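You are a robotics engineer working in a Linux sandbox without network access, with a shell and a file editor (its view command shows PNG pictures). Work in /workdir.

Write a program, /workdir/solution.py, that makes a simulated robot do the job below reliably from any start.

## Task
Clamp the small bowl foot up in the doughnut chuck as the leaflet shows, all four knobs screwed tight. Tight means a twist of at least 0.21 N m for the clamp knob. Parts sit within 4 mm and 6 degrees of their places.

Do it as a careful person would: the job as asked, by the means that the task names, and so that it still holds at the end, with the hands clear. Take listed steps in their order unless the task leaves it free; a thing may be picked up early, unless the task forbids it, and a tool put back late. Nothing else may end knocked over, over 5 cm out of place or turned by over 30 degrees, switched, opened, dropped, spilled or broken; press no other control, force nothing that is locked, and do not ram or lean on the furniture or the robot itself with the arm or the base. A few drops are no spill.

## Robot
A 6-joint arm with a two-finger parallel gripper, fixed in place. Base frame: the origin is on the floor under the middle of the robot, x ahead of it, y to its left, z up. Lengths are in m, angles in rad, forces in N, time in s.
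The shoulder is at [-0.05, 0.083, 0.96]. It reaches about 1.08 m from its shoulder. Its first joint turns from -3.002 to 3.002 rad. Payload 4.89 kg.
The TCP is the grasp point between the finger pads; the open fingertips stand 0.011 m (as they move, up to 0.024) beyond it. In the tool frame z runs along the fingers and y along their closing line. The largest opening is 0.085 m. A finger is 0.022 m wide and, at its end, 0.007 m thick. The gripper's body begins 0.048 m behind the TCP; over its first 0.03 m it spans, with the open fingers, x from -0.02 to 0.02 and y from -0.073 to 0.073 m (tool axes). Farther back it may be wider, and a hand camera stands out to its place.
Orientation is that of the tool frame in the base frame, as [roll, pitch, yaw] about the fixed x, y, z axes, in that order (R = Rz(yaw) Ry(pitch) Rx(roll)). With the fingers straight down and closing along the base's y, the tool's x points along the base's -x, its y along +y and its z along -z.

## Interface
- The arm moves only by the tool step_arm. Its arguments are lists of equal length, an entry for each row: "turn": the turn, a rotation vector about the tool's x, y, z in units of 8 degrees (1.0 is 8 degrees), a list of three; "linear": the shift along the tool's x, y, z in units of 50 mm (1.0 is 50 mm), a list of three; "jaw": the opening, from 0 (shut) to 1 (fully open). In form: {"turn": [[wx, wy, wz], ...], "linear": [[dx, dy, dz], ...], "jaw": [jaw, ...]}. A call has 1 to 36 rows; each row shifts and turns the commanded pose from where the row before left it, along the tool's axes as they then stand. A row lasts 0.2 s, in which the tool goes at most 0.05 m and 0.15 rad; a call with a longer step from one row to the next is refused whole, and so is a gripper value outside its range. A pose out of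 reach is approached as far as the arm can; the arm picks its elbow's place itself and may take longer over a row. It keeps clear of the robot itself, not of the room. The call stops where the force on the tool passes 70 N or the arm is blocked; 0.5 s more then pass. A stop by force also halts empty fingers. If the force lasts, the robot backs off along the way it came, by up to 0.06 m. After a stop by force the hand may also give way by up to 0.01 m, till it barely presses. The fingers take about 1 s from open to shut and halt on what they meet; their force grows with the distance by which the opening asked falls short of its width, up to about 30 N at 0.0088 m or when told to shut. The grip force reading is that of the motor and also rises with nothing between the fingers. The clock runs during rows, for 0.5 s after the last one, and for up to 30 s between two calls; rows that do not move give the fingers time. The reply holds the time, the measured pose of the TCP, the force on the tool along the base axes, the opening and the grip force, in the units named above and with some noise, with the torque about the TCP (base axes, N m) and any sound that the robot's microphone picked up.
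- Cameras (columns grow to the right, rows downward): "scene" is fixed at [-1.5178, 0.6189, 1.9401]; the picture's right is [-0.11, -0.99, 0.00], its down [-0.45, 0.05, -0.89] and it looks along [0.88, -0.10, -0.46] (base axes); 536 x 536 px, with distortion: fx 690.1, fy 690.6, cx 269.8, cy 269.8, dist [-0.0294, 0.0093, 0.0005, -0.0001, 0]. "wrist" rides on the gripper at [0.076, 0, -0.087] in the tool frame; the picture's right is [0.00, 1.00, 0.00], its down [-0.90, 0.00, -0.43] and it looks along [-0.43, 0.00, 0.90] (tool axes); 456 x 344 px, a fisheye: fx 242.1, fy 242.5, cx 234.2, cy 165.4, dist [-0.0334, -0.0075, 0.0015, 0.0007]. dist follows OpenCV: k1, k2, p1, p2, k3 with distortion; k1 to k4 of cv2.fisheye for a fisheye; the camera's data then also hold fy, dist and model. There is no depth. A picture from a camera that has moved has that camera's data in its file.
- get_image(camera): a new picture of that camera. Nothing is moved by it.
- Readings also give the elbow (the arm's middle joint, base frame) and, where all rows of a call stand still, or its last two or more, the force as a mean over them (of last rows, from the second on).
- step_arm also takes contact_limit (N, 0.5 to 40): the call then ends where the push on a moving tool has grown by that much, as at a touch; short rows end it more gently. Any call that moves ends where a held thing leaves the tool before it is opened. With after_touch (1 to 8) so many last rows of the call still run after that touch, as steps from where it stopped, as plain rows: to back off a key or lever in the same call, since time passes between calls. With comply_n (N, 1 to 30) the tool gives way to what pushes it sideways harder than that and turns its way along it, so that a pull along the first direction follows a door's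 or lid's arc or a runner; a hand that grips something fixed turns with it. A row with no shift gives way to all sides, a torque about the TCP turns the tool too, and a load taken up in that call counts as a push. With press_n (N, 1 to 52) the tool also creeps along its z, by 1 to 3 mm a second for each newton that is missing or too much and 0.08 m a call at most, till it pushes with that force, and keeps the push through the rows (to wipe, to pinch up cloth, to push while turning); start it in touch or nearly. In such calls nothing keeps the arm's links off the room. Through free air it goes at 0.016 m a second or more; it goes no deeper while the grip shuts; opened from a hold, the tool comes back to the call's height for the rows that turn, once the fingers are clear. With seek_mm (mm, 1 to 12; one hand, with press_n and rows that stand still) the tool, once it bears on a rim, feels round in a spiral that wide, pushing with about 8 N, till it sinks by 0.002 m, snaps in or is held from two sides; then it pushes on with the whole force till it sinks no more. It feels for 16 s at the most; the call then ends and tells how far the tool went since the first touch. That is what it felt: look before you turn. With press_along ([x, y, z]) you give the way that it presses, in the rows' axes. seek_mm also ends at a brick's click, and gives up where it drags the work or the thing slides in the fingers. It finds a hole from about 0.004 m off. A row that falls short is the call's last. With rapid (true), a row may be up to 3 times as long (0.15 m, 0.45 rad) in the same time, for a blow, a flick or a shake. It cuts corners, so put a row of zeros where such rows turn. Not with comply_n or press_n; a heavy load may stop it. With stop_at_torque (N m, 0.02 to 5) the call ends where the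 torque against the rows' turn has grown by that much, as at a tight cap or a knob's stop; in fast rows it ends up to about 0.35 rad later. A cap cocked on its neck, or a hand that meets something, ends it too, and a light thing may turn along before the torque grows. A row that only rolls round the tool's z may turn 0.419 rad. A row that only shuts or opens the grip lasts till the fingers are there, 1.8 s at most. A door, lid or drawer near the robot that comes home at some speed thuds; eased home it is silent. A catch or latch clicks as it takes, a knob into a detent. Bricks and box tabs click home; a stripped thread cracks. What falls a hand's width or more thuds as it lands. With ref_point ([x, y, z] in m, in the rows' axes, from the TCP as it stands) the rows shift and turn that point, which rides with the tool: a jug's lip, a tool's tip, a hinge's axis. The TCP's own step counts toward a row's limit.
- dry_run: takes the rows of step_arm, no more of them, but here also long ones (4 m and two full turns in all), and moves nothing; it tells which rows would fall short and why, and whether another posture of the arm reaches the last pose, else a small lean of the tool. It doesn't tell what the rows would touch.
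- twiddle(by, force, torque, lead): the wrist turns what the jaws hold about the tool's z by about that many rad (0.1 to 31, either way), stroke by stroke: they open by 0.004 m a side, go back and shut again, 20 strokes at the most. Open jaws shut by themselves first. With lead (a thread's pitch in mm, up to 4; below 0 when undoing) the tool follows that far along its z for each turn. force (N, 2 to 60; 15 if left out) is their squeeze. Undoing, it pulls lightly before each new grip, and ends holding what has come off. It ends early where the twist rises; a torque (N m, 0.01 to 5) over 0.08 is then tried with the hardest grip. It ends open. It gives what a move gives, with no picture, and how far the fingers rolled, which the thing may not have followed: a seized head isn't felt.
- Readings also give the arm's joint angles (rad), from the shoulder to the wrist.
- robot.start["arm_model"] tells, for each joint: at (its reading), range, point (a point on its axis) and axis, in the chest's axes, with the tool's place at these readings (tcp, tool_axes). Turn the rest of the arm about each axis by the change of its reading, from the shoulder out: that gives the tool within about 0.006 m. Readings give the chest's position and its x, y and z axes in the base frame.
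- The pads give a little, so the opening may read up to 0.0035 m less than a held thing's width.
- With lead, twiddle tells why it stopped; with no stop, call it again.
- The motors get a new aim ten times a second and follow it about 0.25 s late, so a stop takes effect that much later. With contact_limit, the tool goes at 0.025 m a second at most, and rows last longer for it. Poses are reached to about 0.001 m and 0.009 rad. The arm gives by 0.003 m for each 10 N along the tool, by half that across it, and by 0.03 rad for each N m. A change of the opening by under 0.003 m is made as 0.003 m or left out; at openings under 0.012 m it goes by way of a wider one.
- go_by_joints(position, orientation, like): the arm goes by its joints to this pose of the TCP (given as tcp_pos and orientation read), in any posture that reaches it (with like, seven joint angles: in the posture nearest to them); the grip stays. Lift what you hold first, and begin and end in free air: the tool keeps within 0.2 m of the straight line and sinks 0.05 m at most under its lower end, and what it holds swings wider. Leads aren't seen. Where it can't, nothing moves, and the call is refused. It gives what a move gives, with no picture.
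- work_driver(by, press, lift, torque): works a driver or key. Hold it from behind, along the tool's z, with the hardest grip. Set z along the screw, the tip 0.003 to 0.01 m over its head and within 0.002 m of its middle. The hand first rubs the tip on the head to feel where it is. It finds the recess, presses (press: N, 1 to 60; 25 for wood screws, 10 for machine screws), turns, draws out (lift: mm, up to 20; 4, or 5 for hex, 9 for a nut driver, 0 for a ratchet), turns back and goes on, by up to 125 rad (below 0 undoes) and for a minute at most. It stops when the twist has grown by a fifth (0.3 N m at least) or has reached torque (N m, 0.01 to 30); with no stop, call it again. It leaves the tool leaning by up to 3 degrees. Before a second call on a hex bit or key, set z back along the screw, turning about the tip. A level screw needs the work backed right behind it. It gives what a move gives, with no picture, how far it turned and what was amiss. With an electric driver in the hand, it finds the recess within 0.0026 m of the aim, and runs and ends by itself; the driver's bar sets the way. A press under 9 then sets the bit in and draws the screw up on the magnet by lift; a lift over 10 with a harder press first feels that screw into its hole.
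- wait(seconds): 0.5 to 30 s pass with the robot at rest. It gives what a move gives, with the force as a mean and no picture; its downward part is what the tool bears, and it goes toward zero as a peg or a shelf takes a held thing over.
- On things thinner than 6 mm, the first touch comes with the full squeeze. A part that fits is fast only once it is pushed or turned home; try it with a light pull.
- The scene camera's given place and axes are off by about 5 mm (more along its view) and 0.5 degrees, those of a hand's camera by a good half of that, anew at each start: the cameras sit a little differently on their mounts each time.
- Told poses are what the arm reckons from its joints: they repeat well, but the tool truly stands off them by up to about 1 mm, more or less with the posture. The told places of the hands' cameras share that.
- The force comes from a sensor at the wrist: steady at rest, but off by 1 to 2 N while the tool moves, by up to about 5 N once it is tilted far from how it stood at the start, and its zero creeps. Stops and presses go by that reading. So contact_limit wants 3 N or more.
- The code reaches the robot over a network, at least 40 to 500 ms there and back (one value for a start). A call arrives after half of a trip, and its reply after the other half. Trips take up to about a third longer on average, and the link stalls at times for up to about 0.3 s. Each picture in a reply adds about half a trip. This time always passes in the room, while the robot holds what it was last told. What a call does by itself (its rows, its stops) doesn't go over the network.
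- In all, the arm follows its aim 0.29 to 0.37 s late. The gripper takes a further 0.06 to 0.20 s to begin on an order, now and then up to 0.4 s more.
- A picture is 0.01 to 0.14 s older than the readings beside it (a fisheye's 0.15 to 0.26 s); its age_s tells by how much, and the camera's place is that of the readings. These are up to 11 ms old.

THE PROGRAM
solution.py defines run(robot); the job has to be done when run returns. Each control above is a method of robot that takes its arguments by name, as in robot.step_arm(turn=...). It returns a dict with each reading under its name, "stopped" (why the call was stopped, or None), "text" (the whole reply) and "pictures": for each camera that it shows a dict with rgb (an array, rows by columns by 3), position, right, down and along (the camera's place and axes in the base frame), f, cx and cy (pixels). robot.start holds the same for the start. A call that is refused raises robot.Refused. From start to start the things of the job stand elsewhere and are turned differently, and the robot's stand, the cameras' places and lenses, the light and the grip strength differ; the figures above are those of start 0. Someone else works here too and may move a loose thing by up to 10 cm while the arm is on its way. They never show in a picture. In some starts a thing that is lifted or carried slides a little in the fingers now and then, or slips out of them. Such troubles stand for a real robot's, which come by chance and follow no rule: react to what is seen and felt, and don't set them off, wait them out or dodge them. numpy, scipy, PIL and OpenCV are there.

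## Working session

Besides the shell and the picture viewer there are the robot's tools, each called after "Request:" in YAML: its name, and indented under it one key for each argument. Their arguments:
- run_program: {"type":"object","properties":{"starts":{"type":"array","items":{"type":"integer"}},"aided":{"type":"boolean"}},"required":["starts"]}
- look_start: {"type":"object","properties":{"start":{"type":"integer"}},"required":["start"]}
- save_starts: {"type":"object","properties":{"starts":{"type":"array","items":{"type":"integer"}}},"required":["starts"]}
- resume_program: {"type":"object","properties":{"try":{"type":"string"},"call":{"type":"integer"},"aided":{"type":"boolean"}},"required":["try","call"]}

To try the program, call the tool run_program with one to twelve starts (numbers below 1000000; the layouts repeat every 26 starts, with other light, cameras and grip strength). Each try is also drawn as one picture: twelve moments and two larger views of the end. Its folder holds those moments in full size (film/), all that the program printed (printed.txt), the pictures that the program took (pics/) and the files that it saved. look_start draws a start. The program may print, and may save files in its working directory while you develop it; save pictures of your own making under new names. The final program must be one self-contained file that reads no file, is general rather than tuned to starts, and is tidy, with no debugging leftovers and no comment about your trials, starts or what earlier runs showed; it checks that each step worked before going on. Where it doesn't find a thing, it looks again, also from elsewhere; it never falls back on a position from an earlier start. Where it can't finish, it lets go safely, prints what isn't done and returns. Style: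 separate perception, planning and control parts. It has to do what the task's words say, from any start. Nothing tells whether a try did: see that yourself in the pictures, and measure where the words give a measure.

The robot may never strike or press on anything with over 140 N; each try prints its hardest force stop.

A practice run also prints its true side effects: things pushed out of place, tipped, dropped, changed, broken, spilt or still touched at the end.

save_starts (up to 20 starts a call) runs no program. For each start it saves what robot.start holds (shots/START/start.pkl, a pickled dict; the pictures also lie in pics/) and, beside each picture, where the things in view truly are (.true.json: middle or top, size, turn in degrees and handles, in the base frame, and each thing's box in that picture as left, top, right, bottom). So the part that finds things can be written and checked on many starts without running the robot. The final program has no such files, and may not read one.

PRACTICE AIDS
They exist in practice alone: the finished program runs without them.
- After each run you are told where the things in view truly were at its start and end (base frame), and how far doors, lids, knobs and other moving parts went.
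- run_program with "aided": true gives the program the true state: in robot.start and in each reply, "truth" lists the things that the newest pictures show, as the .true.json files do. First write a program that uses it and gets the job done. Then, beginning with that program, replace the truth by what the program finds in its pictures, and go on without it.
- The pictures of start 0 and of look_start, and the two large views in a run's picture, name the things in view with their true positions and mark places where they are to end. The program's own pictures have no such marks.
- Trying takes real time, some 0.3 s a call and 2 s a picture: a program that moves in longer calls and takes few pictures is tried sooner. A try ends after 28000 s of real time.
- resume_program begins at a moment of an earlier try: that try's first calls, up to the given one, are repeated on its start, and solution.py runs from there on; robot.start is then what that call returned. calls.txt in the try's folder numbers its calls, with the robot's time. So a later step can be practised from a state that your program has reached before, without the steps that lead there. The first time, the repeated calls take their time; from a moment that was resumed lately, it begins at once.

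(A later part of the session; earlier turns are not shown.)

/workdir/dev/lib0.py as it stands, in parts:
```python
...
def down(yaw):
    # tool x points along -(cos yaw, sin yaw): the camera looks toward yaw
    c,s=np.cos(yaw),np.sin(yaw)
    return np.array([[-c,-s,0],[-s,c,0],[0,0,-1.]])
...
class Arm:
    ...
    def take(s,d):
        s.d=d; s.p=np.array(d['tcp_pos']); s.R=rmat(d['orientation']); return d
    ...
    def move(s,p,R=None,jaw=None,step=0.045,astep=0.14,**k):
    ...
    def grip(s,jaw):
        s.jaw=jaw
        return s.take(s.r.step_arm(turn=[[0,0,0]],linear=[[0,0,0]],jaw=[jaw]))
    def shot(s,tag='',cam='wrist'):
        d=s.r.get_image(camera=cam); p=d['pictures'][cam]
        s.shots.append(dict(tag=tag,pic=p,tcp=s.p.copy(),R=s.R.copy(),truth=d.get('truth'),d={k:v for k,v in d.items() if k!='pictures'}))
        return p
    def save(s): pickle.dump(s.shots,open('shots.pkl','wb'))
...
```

View /workdir/view/a.png

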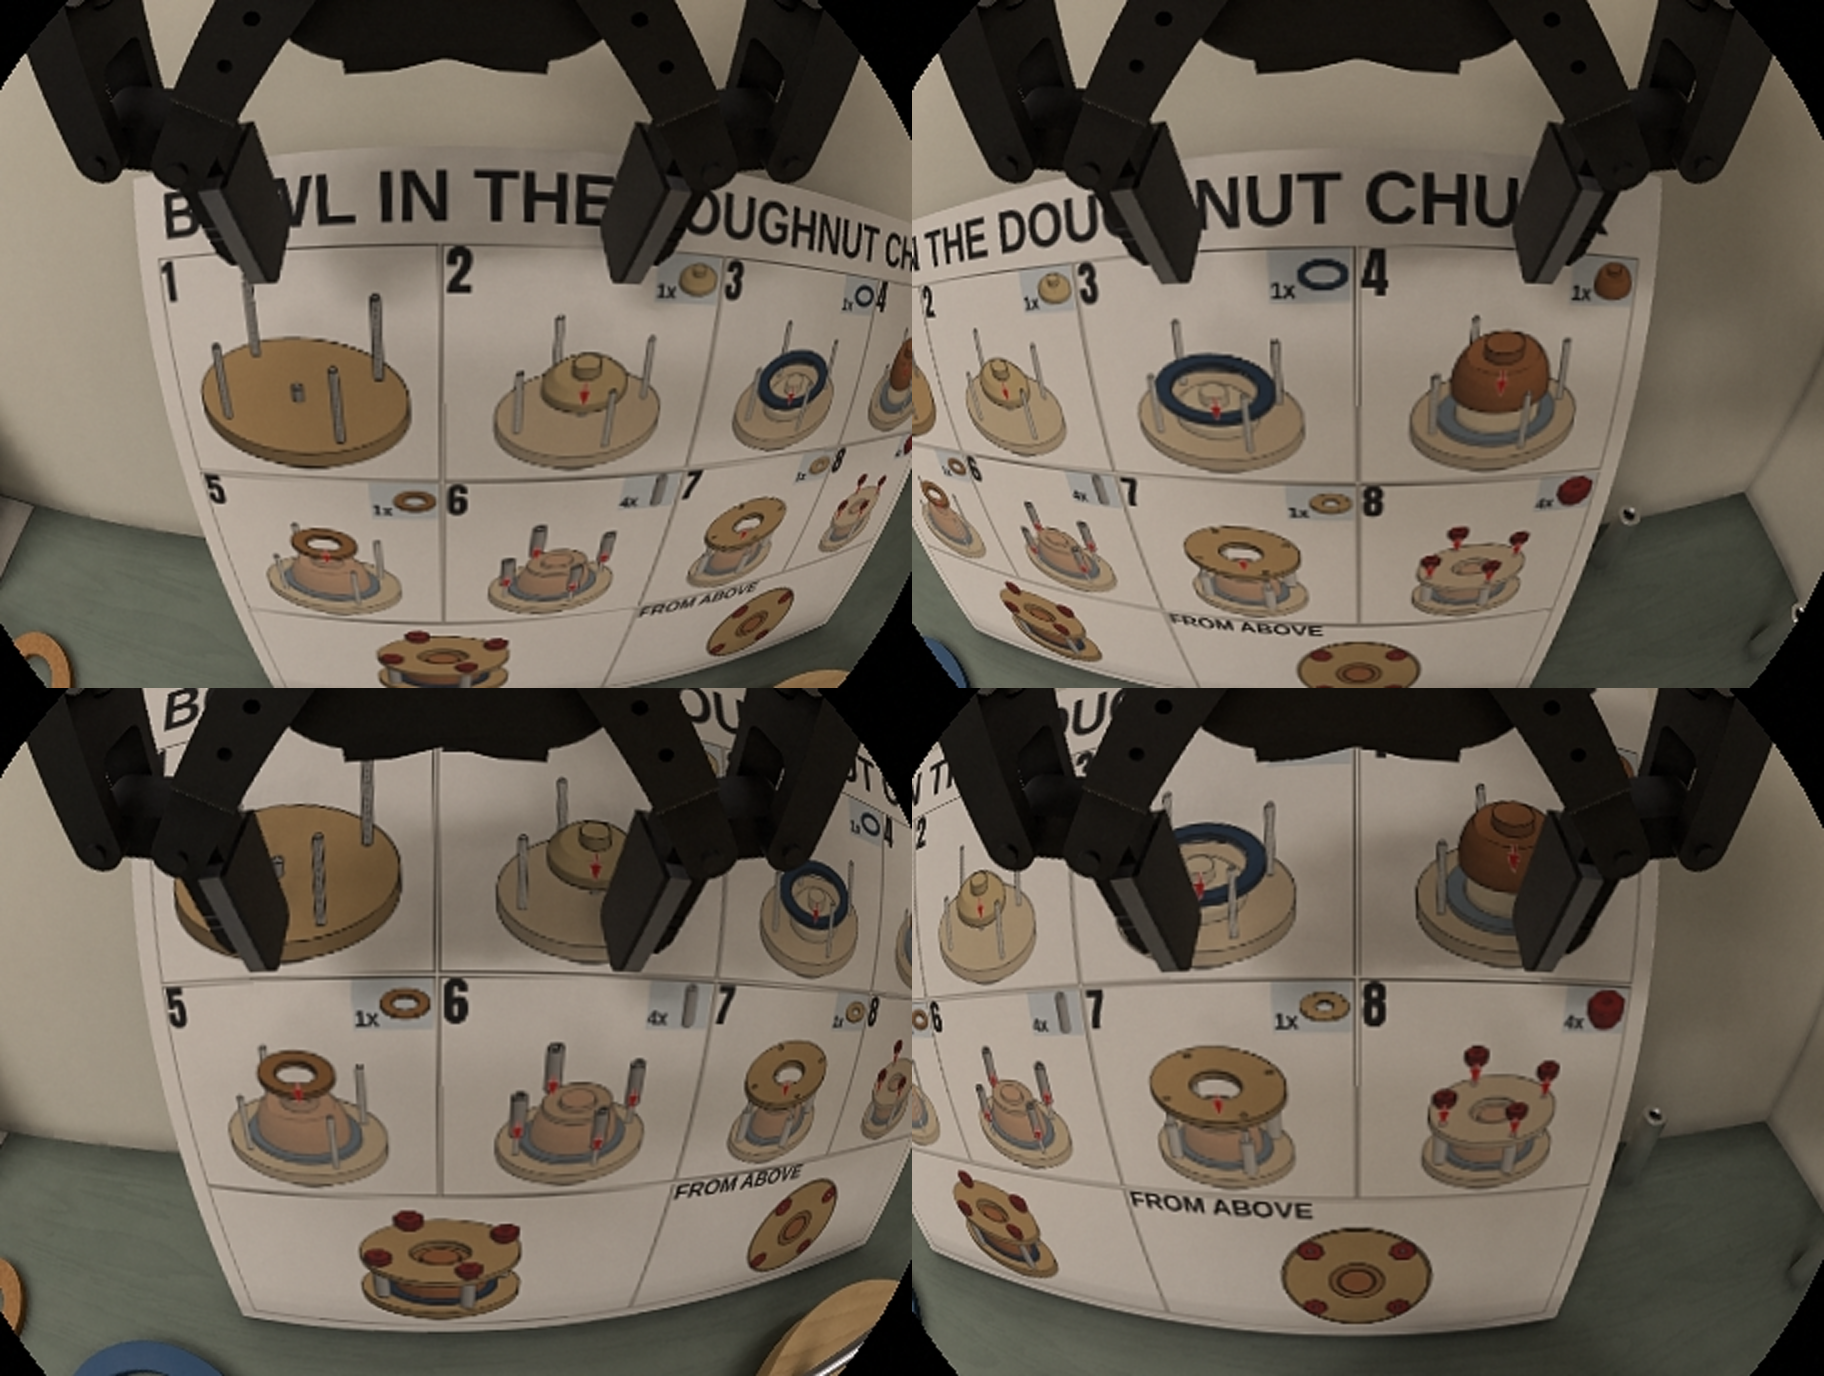

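View /workdir/view/b.png

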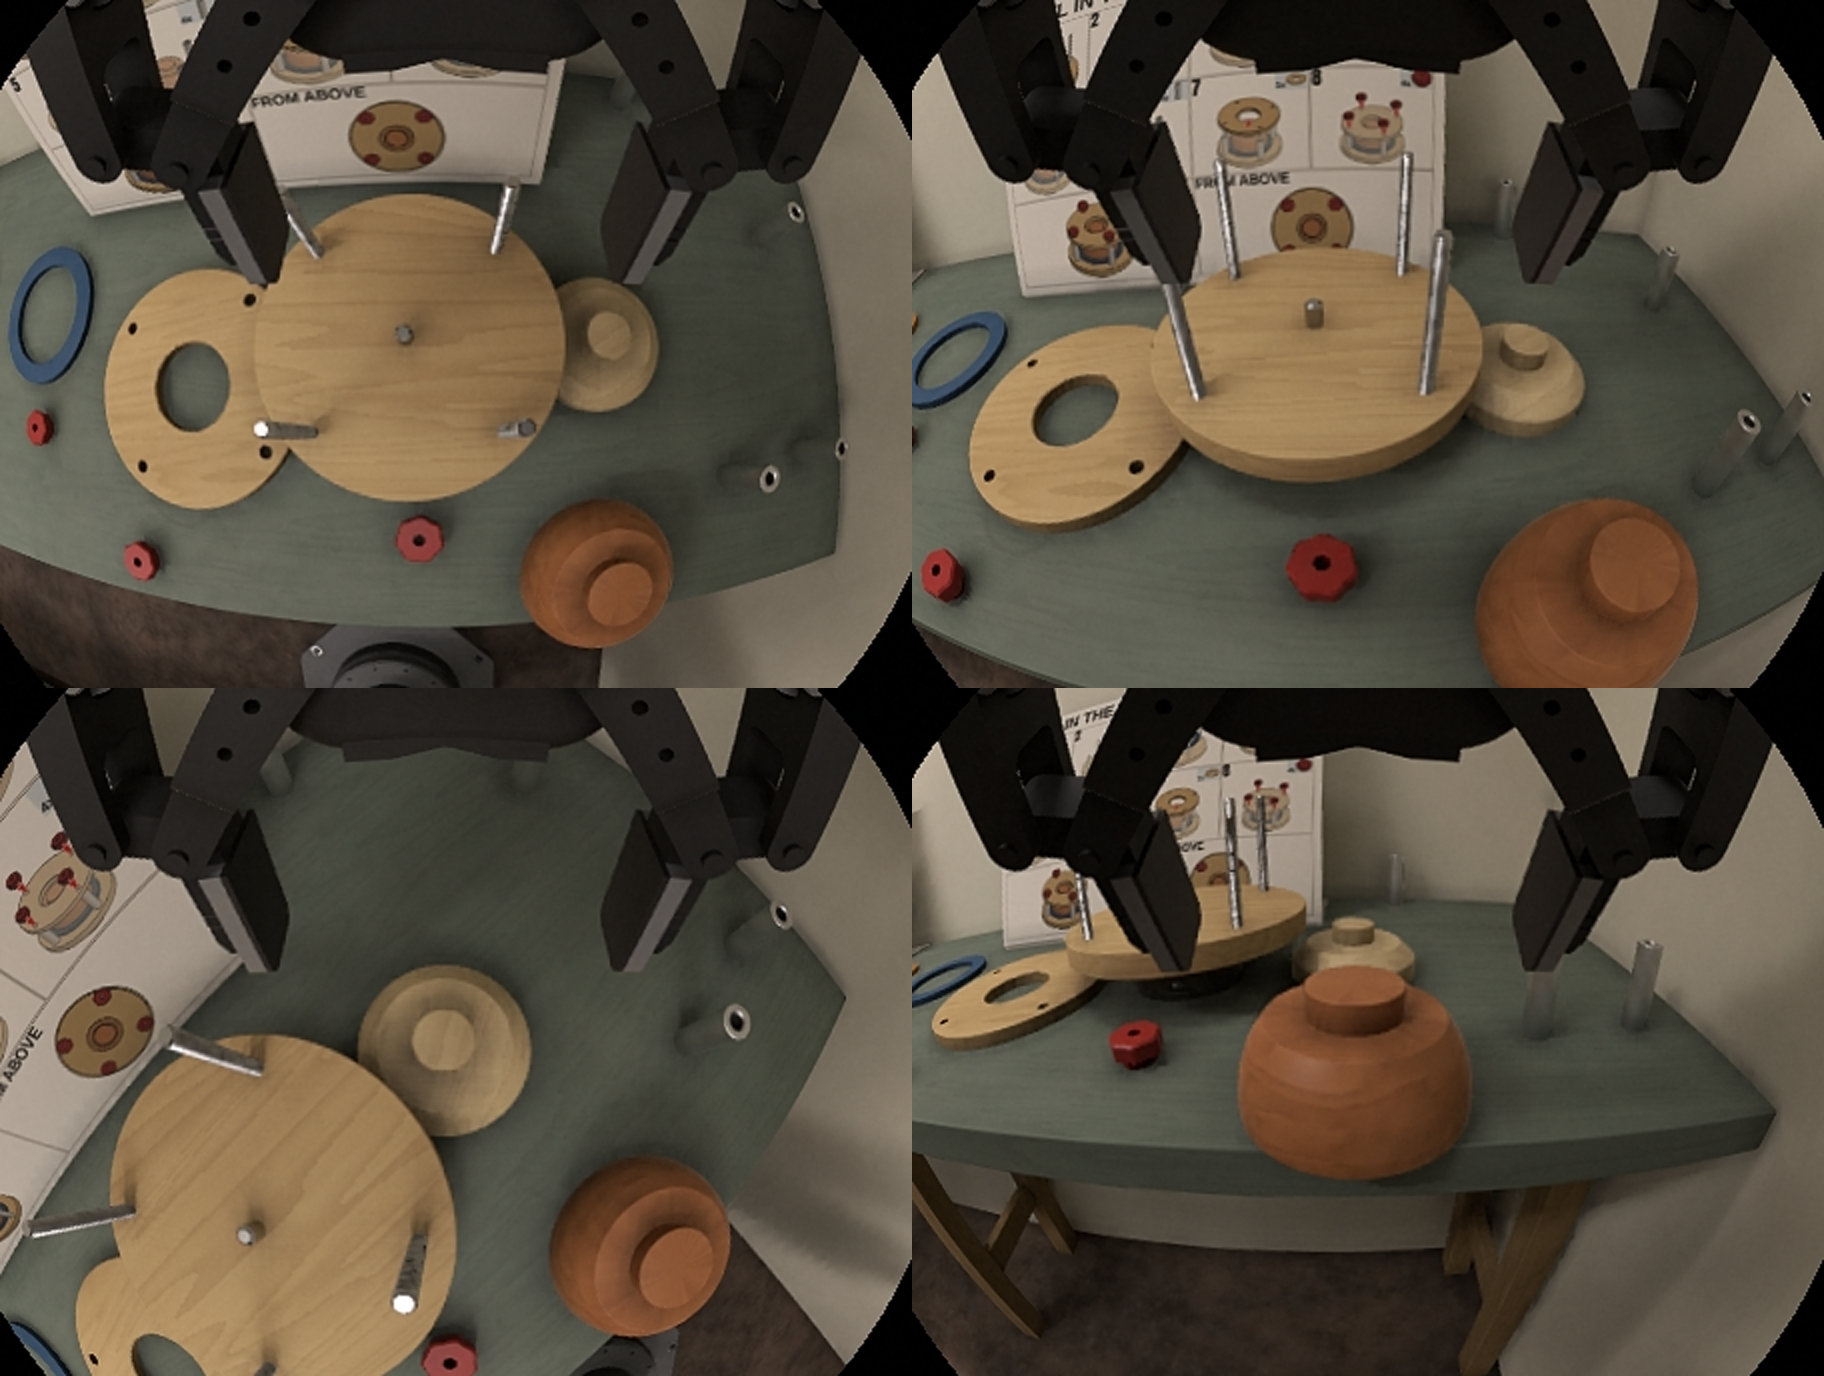

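View /workdir/view/c.png

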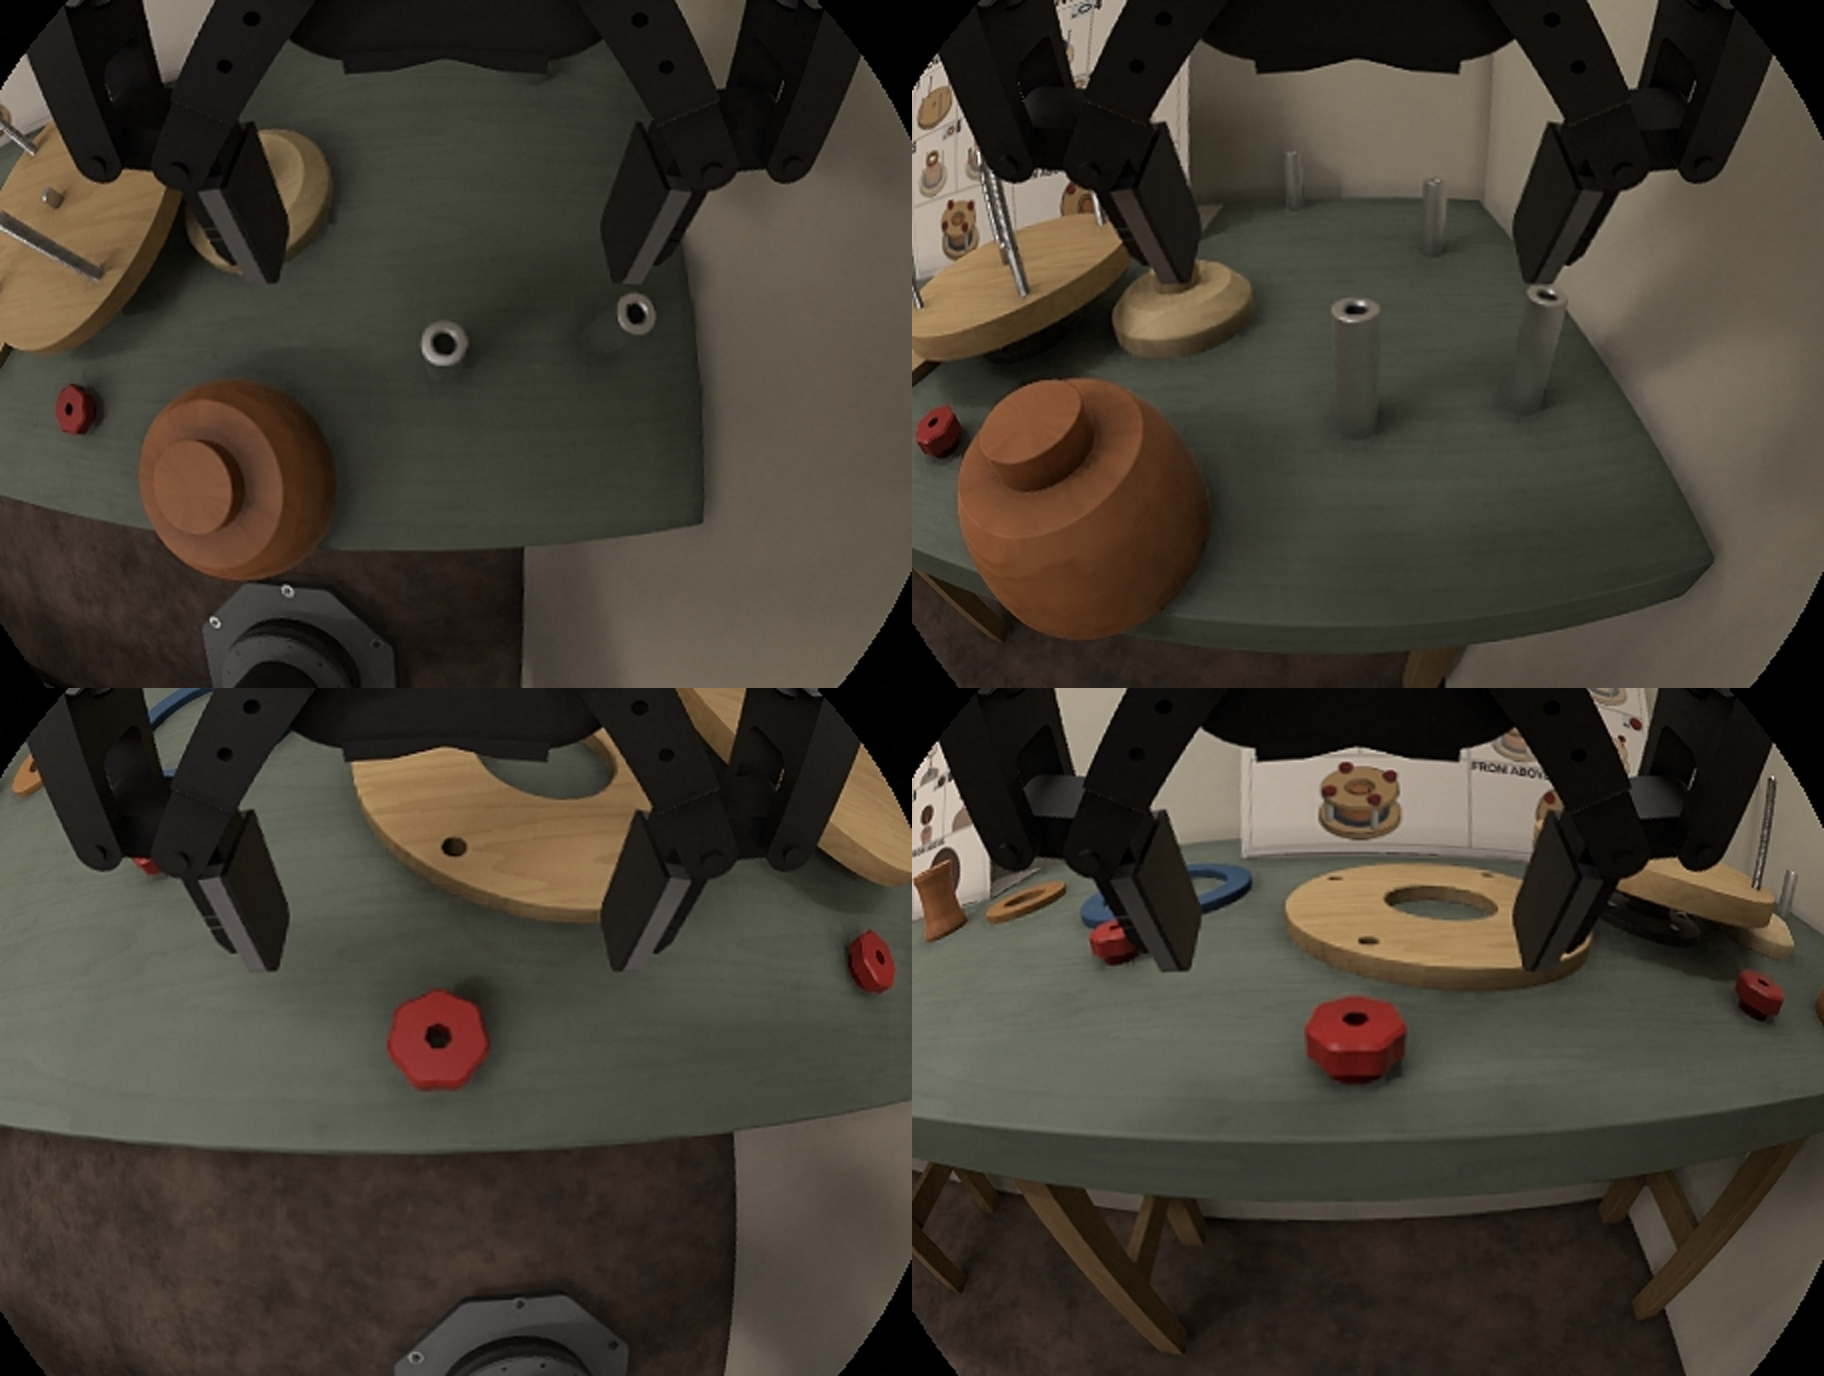

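View /workdir/view/d.png

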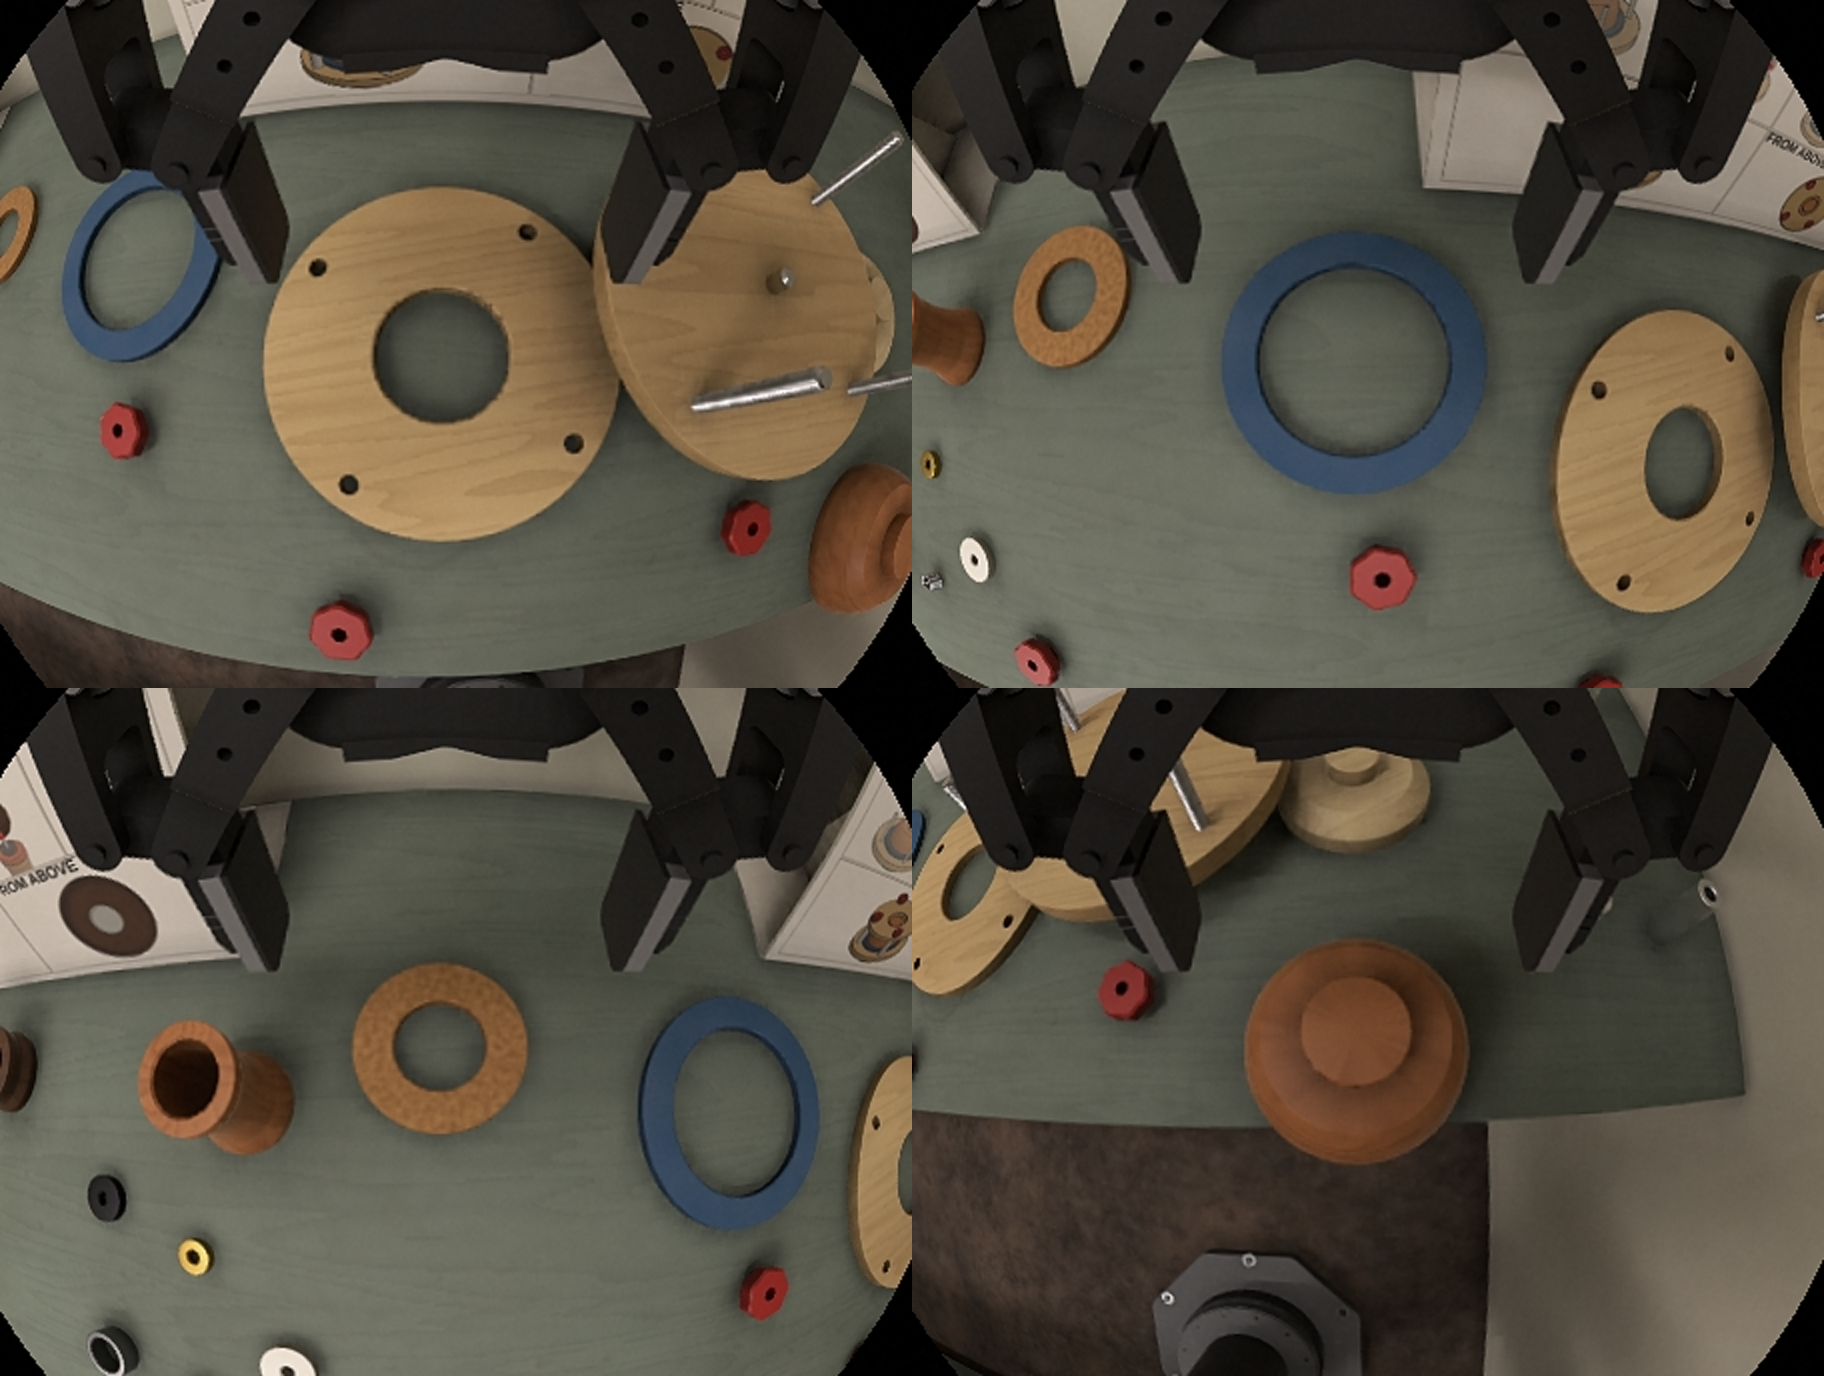

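```bash
cd /workdir; cat > dev/geom.py <<'EOF'
import numpy as np, cv2
from scipy.spatial.transform import Rotation as Rot
class Cam:
    def __init__(s,p,corr=None):
        s.rgb=p['rgb']; s.o=np.array(p['position'],float)
        M=np.array([p['right'],p['down'],p['along']],float).T
        u,_,vt=np.linalg.svd(M); s.R=u@vt
        if corr is not None:
            s.o=s.o+s.R@corr[:3]; s.R=s.R@Rot.from_rotvec(corr[3:6]).as_matrix()
        s.f=np.array([p['f'],p['fy']]); s.c=np.array([p['cx'],p['cy']]); s.k=np.array(p['dist']); s.fish=p['model']=='fisheye'
        if corr is not None and len(corr)>6:
            s.f=s.f*(1+corr[6]); s.c=s.c+corr[7:9]; s.k=s.k+np.array([corr[9],0,0,0])
    def project(s,P):
        q=(np.asarray(P,float)-s.o)@s.R
        x,y,z=q[...,0],q[...,1],q[...,2]; k=s.k
        if s.fish:
            r=np.maximum(np.hypot(x,y),1e-12); t=np.arctan2(r,z); t2=t*t
            g=t*(1+t2*(k[0]+t2*(k[1]+t2*(k[2]+t2*k[3]))))/r
            u,v=x*g,y*g
        else:
            z=np.maximum(z,1e-6); x,y=x/z,y/z; r2=x*x+y*y; g=1+r2*(k[0]+r2*(k[1]+r2*k[4]))
            u=x*g+2*k[2]*x*y+k[3]*(r2+2*x*x); v=y*g+k[2]*(r2+2*y*y)+2*k[3]*x*y
        return np.stack([u,v],-1)*s.f+s.c
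    def rays(s,uv):
        n=((np.asarray(uv,float)-s.c)/s.f); k=s.k
        if s.fish:
            d=np.maximum(np.linalg.norm(n,axis=-1),1e-12); t=d.copy()
            for _ in range(8):
                t2=t*t; t=d/(1+t2*(k[0]+t2*(k[1]+t2*(k[2]+t2*k[3]))))
            q=np.concatenate([n*(np.sin(t)/d)[...,None],np.cos(t)[...,None]],-1)
        else:
            m=n.copy()
            for _ in range(8):
                r2=(m*m).sum(-1,keepdims=True); m=n/(1+r2*(k[0]+r2*(k[1]+r2*k[4])))
            q=np.concatenate([m,np.ones_like(m[...,:1])],-1); q/=np.linalg.norm(q,axis=-1,keepdims=True)
        return q@s.R.T
    def on_plane(s,uv,z):
        r=s.rays(uv); return s.o+r*((z-s.o[2])/r[...,2])[...,None]
    def ortho(s,c,half,res,z):
        g=np.arange(-half,half+res/2,res); X,Y=np.meshgrid(c[0]+g,c[1]-g)
        uv=s.project(np.stack([X,Y,np.full_like(X,z)],-1)).astype(np.float32)
        return cv2.remap(s.rgb,uv[...,0],uv[...,1],cv2.INTER_CUBIC)
def triangulate(obs):
    A=np.zeros((3,3));b=np.zeros(3)
    for c,uv in obs:
        r=c.rays(uv);M=np.eye(3)-np.outer(r,r);A+=M;b+=M@c.o
    return np.linalg.solve(A,b)
EOF
python3 - <<'EOF'
import sys; sys.path.insert(0,'dev')
from geom import *
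import pickle,json
S={s['tag']:s for s in pickle.load(open('runs/005_start7/shots.pkl','rb'))}
C={k:Cam(s['pic']) for k,s in S.items()}
P=lambda x,y:np.array([455-(x-.5)/2,343-(y-.5)/2])
np.set_printoptions(precision=4,suppress=True)
print('pin top',triangulate([(C['base'],P(404,332)),(C['base_side'],P(1314-912,304)),(C['block'],P(246,1233-688))]))
print('stud top',triangulate([(C['base'],P(525,428)),(C['base_side'],P(1443-912,236)),(C['block'],P(404,1304-688))]))
print('stud foot',triangulate([(C['base'],P(502,430)),(C['base_side'],P(1426-912,391)),(C['block'],P(419,1237-688))]))
print('stud foot2',triangulate([(C['base'],P(315,432)),(C['base_side'],P(1199-912,396))]))
print('stud foot3',triangulate([(C['base'],P(496,250)),(C['base_side'],P(1403-912,272)),(C['block'],P(259,1070-688))]))
print('stud foot4',triangulate([(C['base'],P(319,255)),(C['base_side'],P(1234-912,276)),(C['block'],P(131,1212-688))]))
print('table corners',C['base_side'].on_plane(P(1640-912,236),.74),C['block'].on_plane(P(845,997-688),.74),C['sleeve'].on_plane(P(702,521),.74))
print('leaflet foot',C['base_side'].on_plane(P(1022-912,296),.74),C['base'].on_plane(P(541,183),.74),C['base'].on_plane(P(91,214),.74))
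from collections import defaultdict
D=defaultdict(list)
for s in range(26):
    T=json.load(open(f'shots/{s}/pics/000_scene.true.json'))['things']
    for t in T:D[t['name']].append((round(np.hypot(t['centre'][0]-.06,t['centre'][1]),3),s))
for k,v in D.items():
    if len(v)>20: print(k,[(float(a),b) for a,b in sorted(v)[::-1][:16]],'min',min(v))
EOF
```

```text
pin top [0.5502 0.4099 0.8112]
stud top [0.5491 0.3316 0.8802]
stud foot [0.5508 0.3315 0.7965]
stud foot2 [0.4711 0.4096 0.7959]
stud foot3 [0.6269 0.4082 0.8006]
stud foot4 [0.548  0.4868 0.7999]
table corners [1.0285 0.3199 0.74  ] [ 0.6902 -0.0088  0.74  ] [ 0.6904 -0.0082  0.74  ]
leaflet foot [0.4227 0.7447 0.74  ] [0.7207 0.4357 0.74  ] [0.4217 0.7434 0.74  ]
centring block [(1.028, 25), (1.026, 15), (1.023, 17), (0.967, 9), (0.958, 8), (0.943, 16), (0.932, 12), (0.902, 4), (0.864, 0), (0.852, 5), (0.851, 13), (0.844, 10), (0.837, 20), (0.834, 1), (0.805, 23), (0.788, 24)] min (np.float64(0.668), 7)
rim pad [(1.04, 10), (0.972, 17), (0.968, 1), (0.957, 25), (0.944, 15), (0.939, 19), (0.928, 9), (0.914, 4), (0.907, 8), (0.889, 12), (0.876, 0), (0.873, 23), (0.859, 16), (0.85, 18), (0.85, 3), (0.849, 14)] min (np.float64(0.71), 11)
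small tenoned bowl [(0.894, 21), (0.816, 17), (0.772, 4), (0.763, 25), (0.754, 12), (0.725, 8), (0.719, 0), (0.712, 10), (0.71, 20), (0.701, 1), (0.698, 9), (0.68, 13), (0.679, 6), (0.673, 5), (0.663, 19), (0.659, 15)] min (np.float64(0.51), 7)
cork collar [(0.921, 10), (0.868, 7), (0.866, 17), (0.812, 25), (0.801, 15), (0.772, 1), (0.763, 8), (0.748, 9), (0.741, 19), (0.729, 4), (0.718, 18), (0.715, 16), (0.705, 2), (0.704, 24), (0.703, 12), (0.694, 14)] min (np.float64(0.571), 11)
clamp ring [(0.847, 10), (0.831, 15), (0.824, 4), (0.82, 17), (0.803, 25), (0.782, 1), (0.776, 8), (0.773, 21), (0.765, 0), (0.762, 9), (0.76, 19), (0.723, 20), (0.713, 5), (0.71, 24), (0.71, 16), (0.703, 18)] min (np.float64(0.54), 11)
stop sleeve [(1.041, 5), (1.023, 4), (1.02, 0), (0.966, 17), (0.959, 19), (0.929, 18), (0.907, 15), (0.903, 20), (0.903, 7), (0.893, 20), (0.892, 10), (0.892, 8), (0.892, 0), (0.886, 24), (0.884, 6), (0.883, 25)] min (np.float64(0.519), 6)
clamp knob [(0.867, 1), (0.845, 15), (0.844, 10), (0.841, 9), (0.833, 4), (0.826, 17), (0.823, 25), (0.8, 17), (0.797, 14), (0.785, 3), (0.74, 15), (0.729, 25), (0.727, 11), (0.725, 19), (0.725, 8), (0.724, 23)] min (np.float64(0.398), 11)
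```

```bash
cd /workdir; python3 - <<'EOF'
import sys; sys.path.insert(0,'dev')
from geom import *
import pickle,json
np.set_printoptions(precision=2,suppress=True,linewidth=200)
def samp(c,P):
    uv=c.project(P); h,w=c.rgb.shape[:2]
    ok=(uv[:,0]>2)&(uv[:,0]<w-3)&(uv[:,1]>2)&(uv[:,1]<h-3)
    if ok.mean()<.9:return None
    v=c.rgb[np.round(uv[ok,1]).astype(int),np.round(uv[ok,0]).astype(int)].astype(float)
    return np.median(v,0)
a=np.linspace(0,2*np.pi,40,endpoint=False)
ring=lambda c,r,z:np.c_[c[0]+r*np.cos(a),c[1]+r*np.sin(a),np.full(40,z)]
F=lambda v:np.array([np.log(v[0]/v[1]),np.log(v[2]/v[1]),np.log(v[1])])
for cam in ['scene','wrist']:
  for s in range(26):
    d=pickle.load(open(f'shots/{s}/start.pkl','rb')); c=Cam(d['pictures'][cam])
    T={t['name']:t['centre'] for t in json.load(open(f'shots/{s}/pics/000_scene.true.json'))['things']}
    t=samp(c,ring(T['clamp ring'],.11,.74))
    if t is None or t[1]<45: continue
    o=[]
    for n,r,z in [('clamp ring',.06,.752),('rim pad',.059,.748),('cork collar',.034,.748),('small tenoned bowl',.015,.8),('centring block',.025,.765),('clamp knob',.01,.758)]:
        v=samp(c,ring(T[n],r,z)); o.append(str(F(v)-F(t)) if v is not None and v.max()>50 else '-')
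    if s%2==0: print(cam[0],s,F(t),*o)
EOF
```

```text
s 0 [ 0.09 -0.2   4.62] [-0.02 -0.05  0.03] [-0.09  0.03  0.08] [-0.07 -0.03  0.13] [-0.1 -0.  -0.4] [-0.07 -0.01 -0.47] [-0.09  0.    0.01]
s 2 [-0.08 -0.17  4.32] [ 0.24 -0.15  0.03] [-0.04  0.09  0.12] [-0.02  0.06  0.19] [ 0.06  0.08 -0.07] [-0.03  0.03 -0.37] [ 0.39  0.07 -0.25]
s 4 [-0.02 -0.22  4.38] [ 0.22 -0.23  0.38] [-0.28  0.41 -0.22] [ 0.36 -0.3   0.17] [ 0.52 -0.36 -0.24] [ 0.23 -0.21  0.19] [ 0.87 -0.01 -0.72]
s 6 [-0.05 -0.16  4.45] [ 0.24 -0.23  0.36] [-0.14  0.21 -0.37] [ 0.28 -0.33 -0.16] [ 0.54 -0.33 -0.46] [ 0.2  -0.16  0.2 ] [ 0.77  0.06 -0.85]
s 8 [-0.03 -0.18  4.5 ] [ 0.27 -0.26  0.07] [-0.02  0.08 -0.08] [ 0.01 -0.05  0.03] [ 0.52 -0.33 -0.31] [ 0.21 -0.14  0.13] [ 0.03  0.03 -0.16]
s 10 [-0.01 -0.2   4.7 ] [ 0.23 -0.23  0.34] [-0.07  0.14 -0.26] [ 0.19 -0.12 -0.21] [ 0.59 -0.51 -0.81] [ 0.23 -0.21  0.14] [ 0.54  0.05 -0.71]
s 12 [-0.02 -0.16  4.57] [ 0.23 -0.22  0.33] [-0.14  0.14 -0.25] [ 0.04 -0.19  0.06] [ 0.37 -0.15 -0.42] [ 0.18 -0.11  0.02] [ 0.28  0.01 -0.24]
s 14 [-0.06 -0.08  4.7 ] [ 0.07 -0.02 -0.18] [-0.04  0.03 -0.03] [ 0.03 -0.06  0.04] [ 0.46 -0.33 -0.34] [ 0.18 -0.21  0.09] [-0.01  0.01  0.  ]
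s 16 [ 0.01 -0.21  4.42] [ 0.26 -0.23  0.32] [-0.13  0.2  -0.29] [ 0.15 -0.16 -0.1 ] [ 0.32 -0.35 -0.74] [ 0.21 -0.2  -0.13] [ 0.63  0.01 -0.76]
s 18 [ 0.08 -0.28  4.36] [ 0.04  0.05 -0.05] [-0.11  0.15  0.12] [-0.12  0.04  0.19] [-0.08  0.11 -0.18] [-0.1   0.09 -0.25] [-0.1   0.13  0.14]
s 20 [-0.02 -0.17  4.48] [ 0.23 -0.23  0.33] [-0.03  0.07 -0.06] [ 0.03 -0.12  0.03] [ 0.37 -0.11 -0.33] - [0.01 0.01 0.01]
s 22 [-0.01 -0.1   4.43] [ 0.13 -0.15 -0.26] [-0.1   0.04  0.08] [-0.03 -0.08  0.09] [ 0.42 -0.34 -0.26] [ 0.33 -0.26 -0.01] [ 0.18 -0.03 -0.56]
s 24 [-0.01 -0.17  4.39] [ 0.21 -0.18  0.48] [-0.07  0.13  0.18] [ 0.03 -0.06  0.28] [-0.    0.04 -0.2 ] [ 0.17 -0.1  -0.04] [0.04 0.06 0.13]
w 0 [ 0.01 -0.22  4.68] [ 0.21 -0.2   0.54] [-0.23  0.36 -0.01] [ 0.32 -0.33  0.34] [ 0.31 -0.19  0.  ] - [ 0.89  0.06 -0.35]
w 2 [-0.14 -0.09  4.66] [ 0.24 -0.22  0.39] [-0.25  0.39 -0.14] [ 0.36 -0.32  0.21] [ 0.47 -0.25 -0.1 ] [ 0.21 -0.16  0.2 ] [ 1.09  0.04 -0.69]
w 4 [-0.01 -0.23  4.52] [ 0.22 -0.22  0.45] - - [ 0.49 -0.34 -0.1 ] [ 0.21 -0.18  0.19] [ 1.01  0.04 -0.57]
w 6 [ 0.02 -0.21  4.54] [ 0.22 -0.23  0.44] [-0.26  0.39 -0.11] [ 0.36 -0.33  0.2 ] [ 0.29 -0.23 -0.18] - [ 0.9   0.08 -0.41]
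w 8 [-0.03 -0.18  4.75] [ 0.24 -0.23  0.34] [-0.21  0.35 -0.21] [ 0.36 -0.32  0.16] [ 0.51 -0.33 -0.2 ] [ 0.21 -0.17  0.08] [ 0.97  0.07 -0.48]
w 10 [ 0.02 -0.24  4.66] [ 0.23 -0.21  0.4 ] - [ 0.33 -0.3   0.12] - - -
w 12 [-0.08 -0.13  4.54] [ 0.24 -0.24  0.4 ] [-0.24  0.26 -0.19] [ 0.37 -0.36  0.22] - - [ 0.99  0.06 -0.45]
w 14 [-0.09 -0.09  4.8 ] [ 0.23 -0.2   0.4 ] [-0.23  0.37 -0.22] [ 0.34 -0.35  0.16] [ 0.39 -0.15 -0.83] [ 0.18 -0.19  0.17] [ 1.    0.06 -0.58]
w 16 [ 0.02 -0.21  4.52] [ 0.22 -0.24  0.41] [-0.22  0.37 -0.17] [ 0.38 -0.35  0.19] [ 0.44 -0.26 -0.12] - [ 1.15  0.08 -0.65]
w 18 [-0.03 -0.16  4.77] [ 0.24 -0.21  0.31] - - [ 0.47 -0.28 -0.12] [ 0.2  -0.17  0.18] [ 0.9   0.05 -0.52]
w 20 [-0.1  -0.09  4.79] [ 0.23 -0.23  0.37] [-0.23  0.36 -0.2 ] [ 0.36 -0.35  0.18] [ 0.5  -0.33 -0.17] [ 0.21 -0.2   0.2 ] [ 0.96  0.06 -0.52]
w 22 [-0.01 -0.13  4.57] [ 0.23 -0.24  0.47] [-0.26  0.38 -0.1 ] [ 0.36 -0.36  0.25] - [ 0.18 -0.18  0.3 ] [ 0.8   0.05 -0.23]
```

```bash
cd /workdir; cat > dev/t1.py <<'EOF'
import sys; sys.path.insert(0,'dev')
from geom import *
import pickle,json
np.set_printoptions(precision=3,suppress=True,linewidth=200)
def tint(rgb):
    L=np.log(rgb.astype(np.float32)+4)
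    return np.stack([L[...,0]-L[...,1],L[...,2]-L[...,1],L[...,1]],-1)
def annulus(r0,r1,res):
    n=int(r1/res)+1; g=np.hypot(*np.mgrid[-n:n+1,-n:n+1])*res
    k=(np.clip((r1-g)/res+.5,0,1)*np.clip((g-r0)/res+.5,0,1)).astype(np.float32); return k/k.sum()
def bench_tint(F,ok):
    f=F[ok&(F[...,2]>3.7)&(F[...,1]<0.03)]
    g=f[:,0]+0.5*f[:,1]
    m=np.median(f[g<np.percentile(g,12)],0)
    for _ in range(6):
        near=np.hypot(*(f[:,:2]-m[:2]).T)<0.04; m=np.median(f[near],0)
    return m
def find(c):
    res=0.005;half=1.15
    im=c.ortho((0,0),half,res,0.79)
    g=np.arange(-half,half+res/2,res); X,Y=np.meshgrid(g,-g); rho=np.hypot(X,Y)
    ok=(im.max(-1)>25)&(rho>0.35)&(rho<1.1)&((np.stack([X,Y,0*X+.79],-1)-c.o)@c.R[:,2]>0)
    F=tint(cv2.GaussianBlur(im,(0,0),1))
    m=bench_tint(F,ok); D=F-m
    wood=(np.exp(-((D[...,0]-.23)**2+(D[...,1]+.22)**2)/(2*.09**2))*(D[...,2]>-.15)*ok).astype(np.float32)
    fl=lambda a,r0,r1:cv2.filter2D(a,-1,annulus(r0,r1,res))
    sc=0.6*fl(wood,0.04,.095)+0.4*fl(wood,-1,.035)-fl(wood,.125,.16)
    sc[(rho<0.35)|(rho>1.0)]=0
    i=np.unravel_index(sc.argmax(),sc.shape)
    return np.array([X[i],Y[i]]),sc[i],m
out={}
for s in range(26):
    d=pickle.load(open(f'shots/{s}/start.pkl','rb'))
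    T={t['name']:t['centre'] for t in json.load(open(f'shots/{s}/pics/000_scene.true.json'))['things']}
    r=[find(Cam(d['pictures'][k])) for k in ['scene','wrist']]
    print(s,*['%s %.2f d=%.2f %s |'%(p,sc,np.linalg.norm(p-T['clamp ring'][:2]),m[:2]) for p,sc,m in r])
EOF
python3 dev/t1.py
```

```text
0 [0.64 0.41] 0.79 d=0.18 [ 0.    -0.182] | [0.69 0.4 ] 0.78 d=0.21 [ 0.    -0.191] |
1 [0.69 0.45] 0.78 d=0.25 [ 0.019 -0.186] | [0.655 0.44 ] 0.72 d=0.23 [-0.01  -0.168] |
2 [0.47 0.47] 0.82 d=0.06 [-0.097 -0.094] | [0.57  0.395] 0.72 d=0.18 [-0.15 -0.06] |
3 [0.565 0.395] 0.81 d=0.21 [-0.164 -0.054] | [0.565 0.395] 0.73 d=0.21 [-0.053 -0.128] |
4 [0.74  0.435] 0.81 d=0.25 [-0.035 -0.189] | [0.725 0.445] 0.71 d=0.24 [-0.019 -0.198] |
5 [0.67 0.35] 0.79 d=0.23 [ 0.01  -0.191] | [0.685 0.345] 0.77 d=0.24 [-0.017 -0.209] |
6 [0.635 0.35 ] 0.85 d=0.23 [-0.051 -0.132] | [0.63  0.345] 0.86 d=0.23 [ 0.    -0.199] |
7 [0.57  0.395] 0.80 d=0.19 [-0.049 -0.15 ] | [0.56 0.4 ] 0.73 d=0.18 [-0.026 -0.146] |
8 [0.735 0.455] 0.80 d=0.22 [-0.039 -0.161] | [0.685 0.48 ] 0.77 d=0.16 [-0.028 -0.163] |
9 [ 0.52 -0.58] 0.78 d=0.18 [-0.094 -0.154] | [ 0.515 -0.585] 0.76 d=0.19 [-0.055 -0.173] |
10 [ 0.665 -0.535] 0.78 d=0.26 [-0.025 -0.194] | [ 0.66 -0.51] 0.85 d=0.25 [ 0.018 -0.223] |
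11 [ 0.42 -0.34] 0.61 d=0.05 [-0.059 -0.186] | [ 0.305 -0.515] 0.76 d=0.19 [-0.028 -0.197] |
12 [0.67 0.36] 0.80 d=0.22 [-0.035 -0.141] | [0.655 0.39 ] 0.64 d=0.19 [-0.081 -0.125] |
13 [0.625 0.405] 0.79 d=0.19 [-0.018 -0.171] | [0.615 0.41 ] 0.74 d=0.18 [ 0.    -0.181] |
14 [0.61 0.43] 0.80 d=0.26 [-0.088 -0.072] | [0.57  0.395] 0.84 d=0.24 [-0.091 -0.088] |
15 [0.66 0.53] 0.86 d=0.18 [-0.013 -0.166] | [0.655 0.52 ] 0.83 d=0.18 [-0.039 -0.143] |
16 [0.355 0.645] 0.65 d=0.05 [ 0.01  -0.187] | [0.575 0.45 ] 0.80 d=0.25 [ 0.011 -0.196] |
17 [0.67  0.485] 0.82 d=0.21 [-0.062 -0.121] | [0.69  0.475] 0.73 d=0.23 [-0.071 -0.149] |
18 [0.615 0.37 ] 0.79 d=0.15 [-0.032 -0.154] | [0.65 0.37] 0.69 d=0.17 [-0.034 -0.146] |
19 [0.685 0.44 ] 0.74 d=0.19 [-0.061 -0.124] | [0.68  0.435] 0.73 d=0.19 [-0.067 -0.151] |
20 [ 0.35  -0.645] 0.75 d=0.24 [-0.028 -0.143] | [ 0.36  -0.675] 0.85 d=0.25 [-0.099 -0.089] |
21 [0.635 0.405] 0.72 d=0.18 [ 0.    -0.169] | [0.7   0.405] 0.69 d=0.21 [-0.061 -0.148] |
22 [0.65 0.39] 0.73 d=0.26 [-0.106 -0.094] | [0.59  0.375] 0.82 d=0.23 [-0.016 -0.134] |
23 [0.65  0.385] 0.82 d=0.24 [-0.08  -0.131] | [0.66  0.375] 0.81 d=0.25 [-0.049 -0.169] |
24 [0.615 0.42 ] 0.81 d=0.16 [-0.056 -0.111] | [0.59  0.425] 0.73 d=0.14 [-0.073 -0.083] |
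25 [0.75 0.46] 0.80 d=0.17 [-0.021 -0.176] | [0.72  0.445] 0.75 d=0.16 [-0.019 -0.171] |
```

```bash
cd /workdir; cat dev/lib0.py > solution.py; cat >> solution.py <<'EOF'
def run(robot):
    np.set_printoptions(precision=4,suppress=True,linewidth=200)
    a=Arm(robot); yaw=np.radians(45); R=down(yaw)
    P=np.array([0.36,0.36,0.85])
    def rep(tag,P=None):
        e=np.degrees(Rot.from_matrix(a.R@R.T).as_rotvec())
        print(tag,'t',a.d['time_s'],'p',(a.p-P)*1000 if P is not None else a.p,'rot',np.round(e,2),'F',a.d['ft_force'],a.d['moment'],'gap',a.d['finger_gap'],a.d['gripper_force'],a.d['stopped'])
    def raw(dp,rv=(0,0,0),n=1,**k):
        a.take(robot.step_arm(turn=[(R.T@np.array(rv)/U/n).tolist()]*n,linear=[(R.T@np.array(dp)/.05/n).tolist()]*n,jaw=[a.jaw]*n,**k))
    a.move(P,R); rep('arrive',P)
    for i in range(2): raw([0,0,0]); rep('still',P)
    a.take(robot.wait(seconds=1)); rep('wait',P)
    for i in range(3): a.move(P,R); rep('corr',P)
    for i in range(4): raw([0.0002,0,0]); rep('+x.2',P)
    for i in range(4): raw([-0.0002,0,0]); rep('-x.2',P)
    for i in range(2): raw([0,0.001,0]); rep('+y1',P)
    for i in range(2): raw([0,-0.001,0]); rep('-y1',P)
    for i in range(2): raw([0,0,0],[0,0,.003]); rep('+rz',P)
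    for i in range(2): raw([0,0,0],[0,0,-.003]); rep('-rz',P)
    for g in [1,.7,.45,.22,0]:
        a.move([.36,.36,.775],R,jaw=g); a.grip(g); rep('over',P)
        raw([0,0,-.03],n=10,contact_limit=4); rep('touch %.2f'%g); 
        if g==1: print(a.d['text'])
        raw([0,0,0],n=3); rep('  still')
        raw([0,0,0.002]); rep('  up2')
        a.shot('g%.2f'%g)
    a.move([.36,.36,.9],R,jaw=1)
    a.save()
EOF
```

```text
(no output)
```

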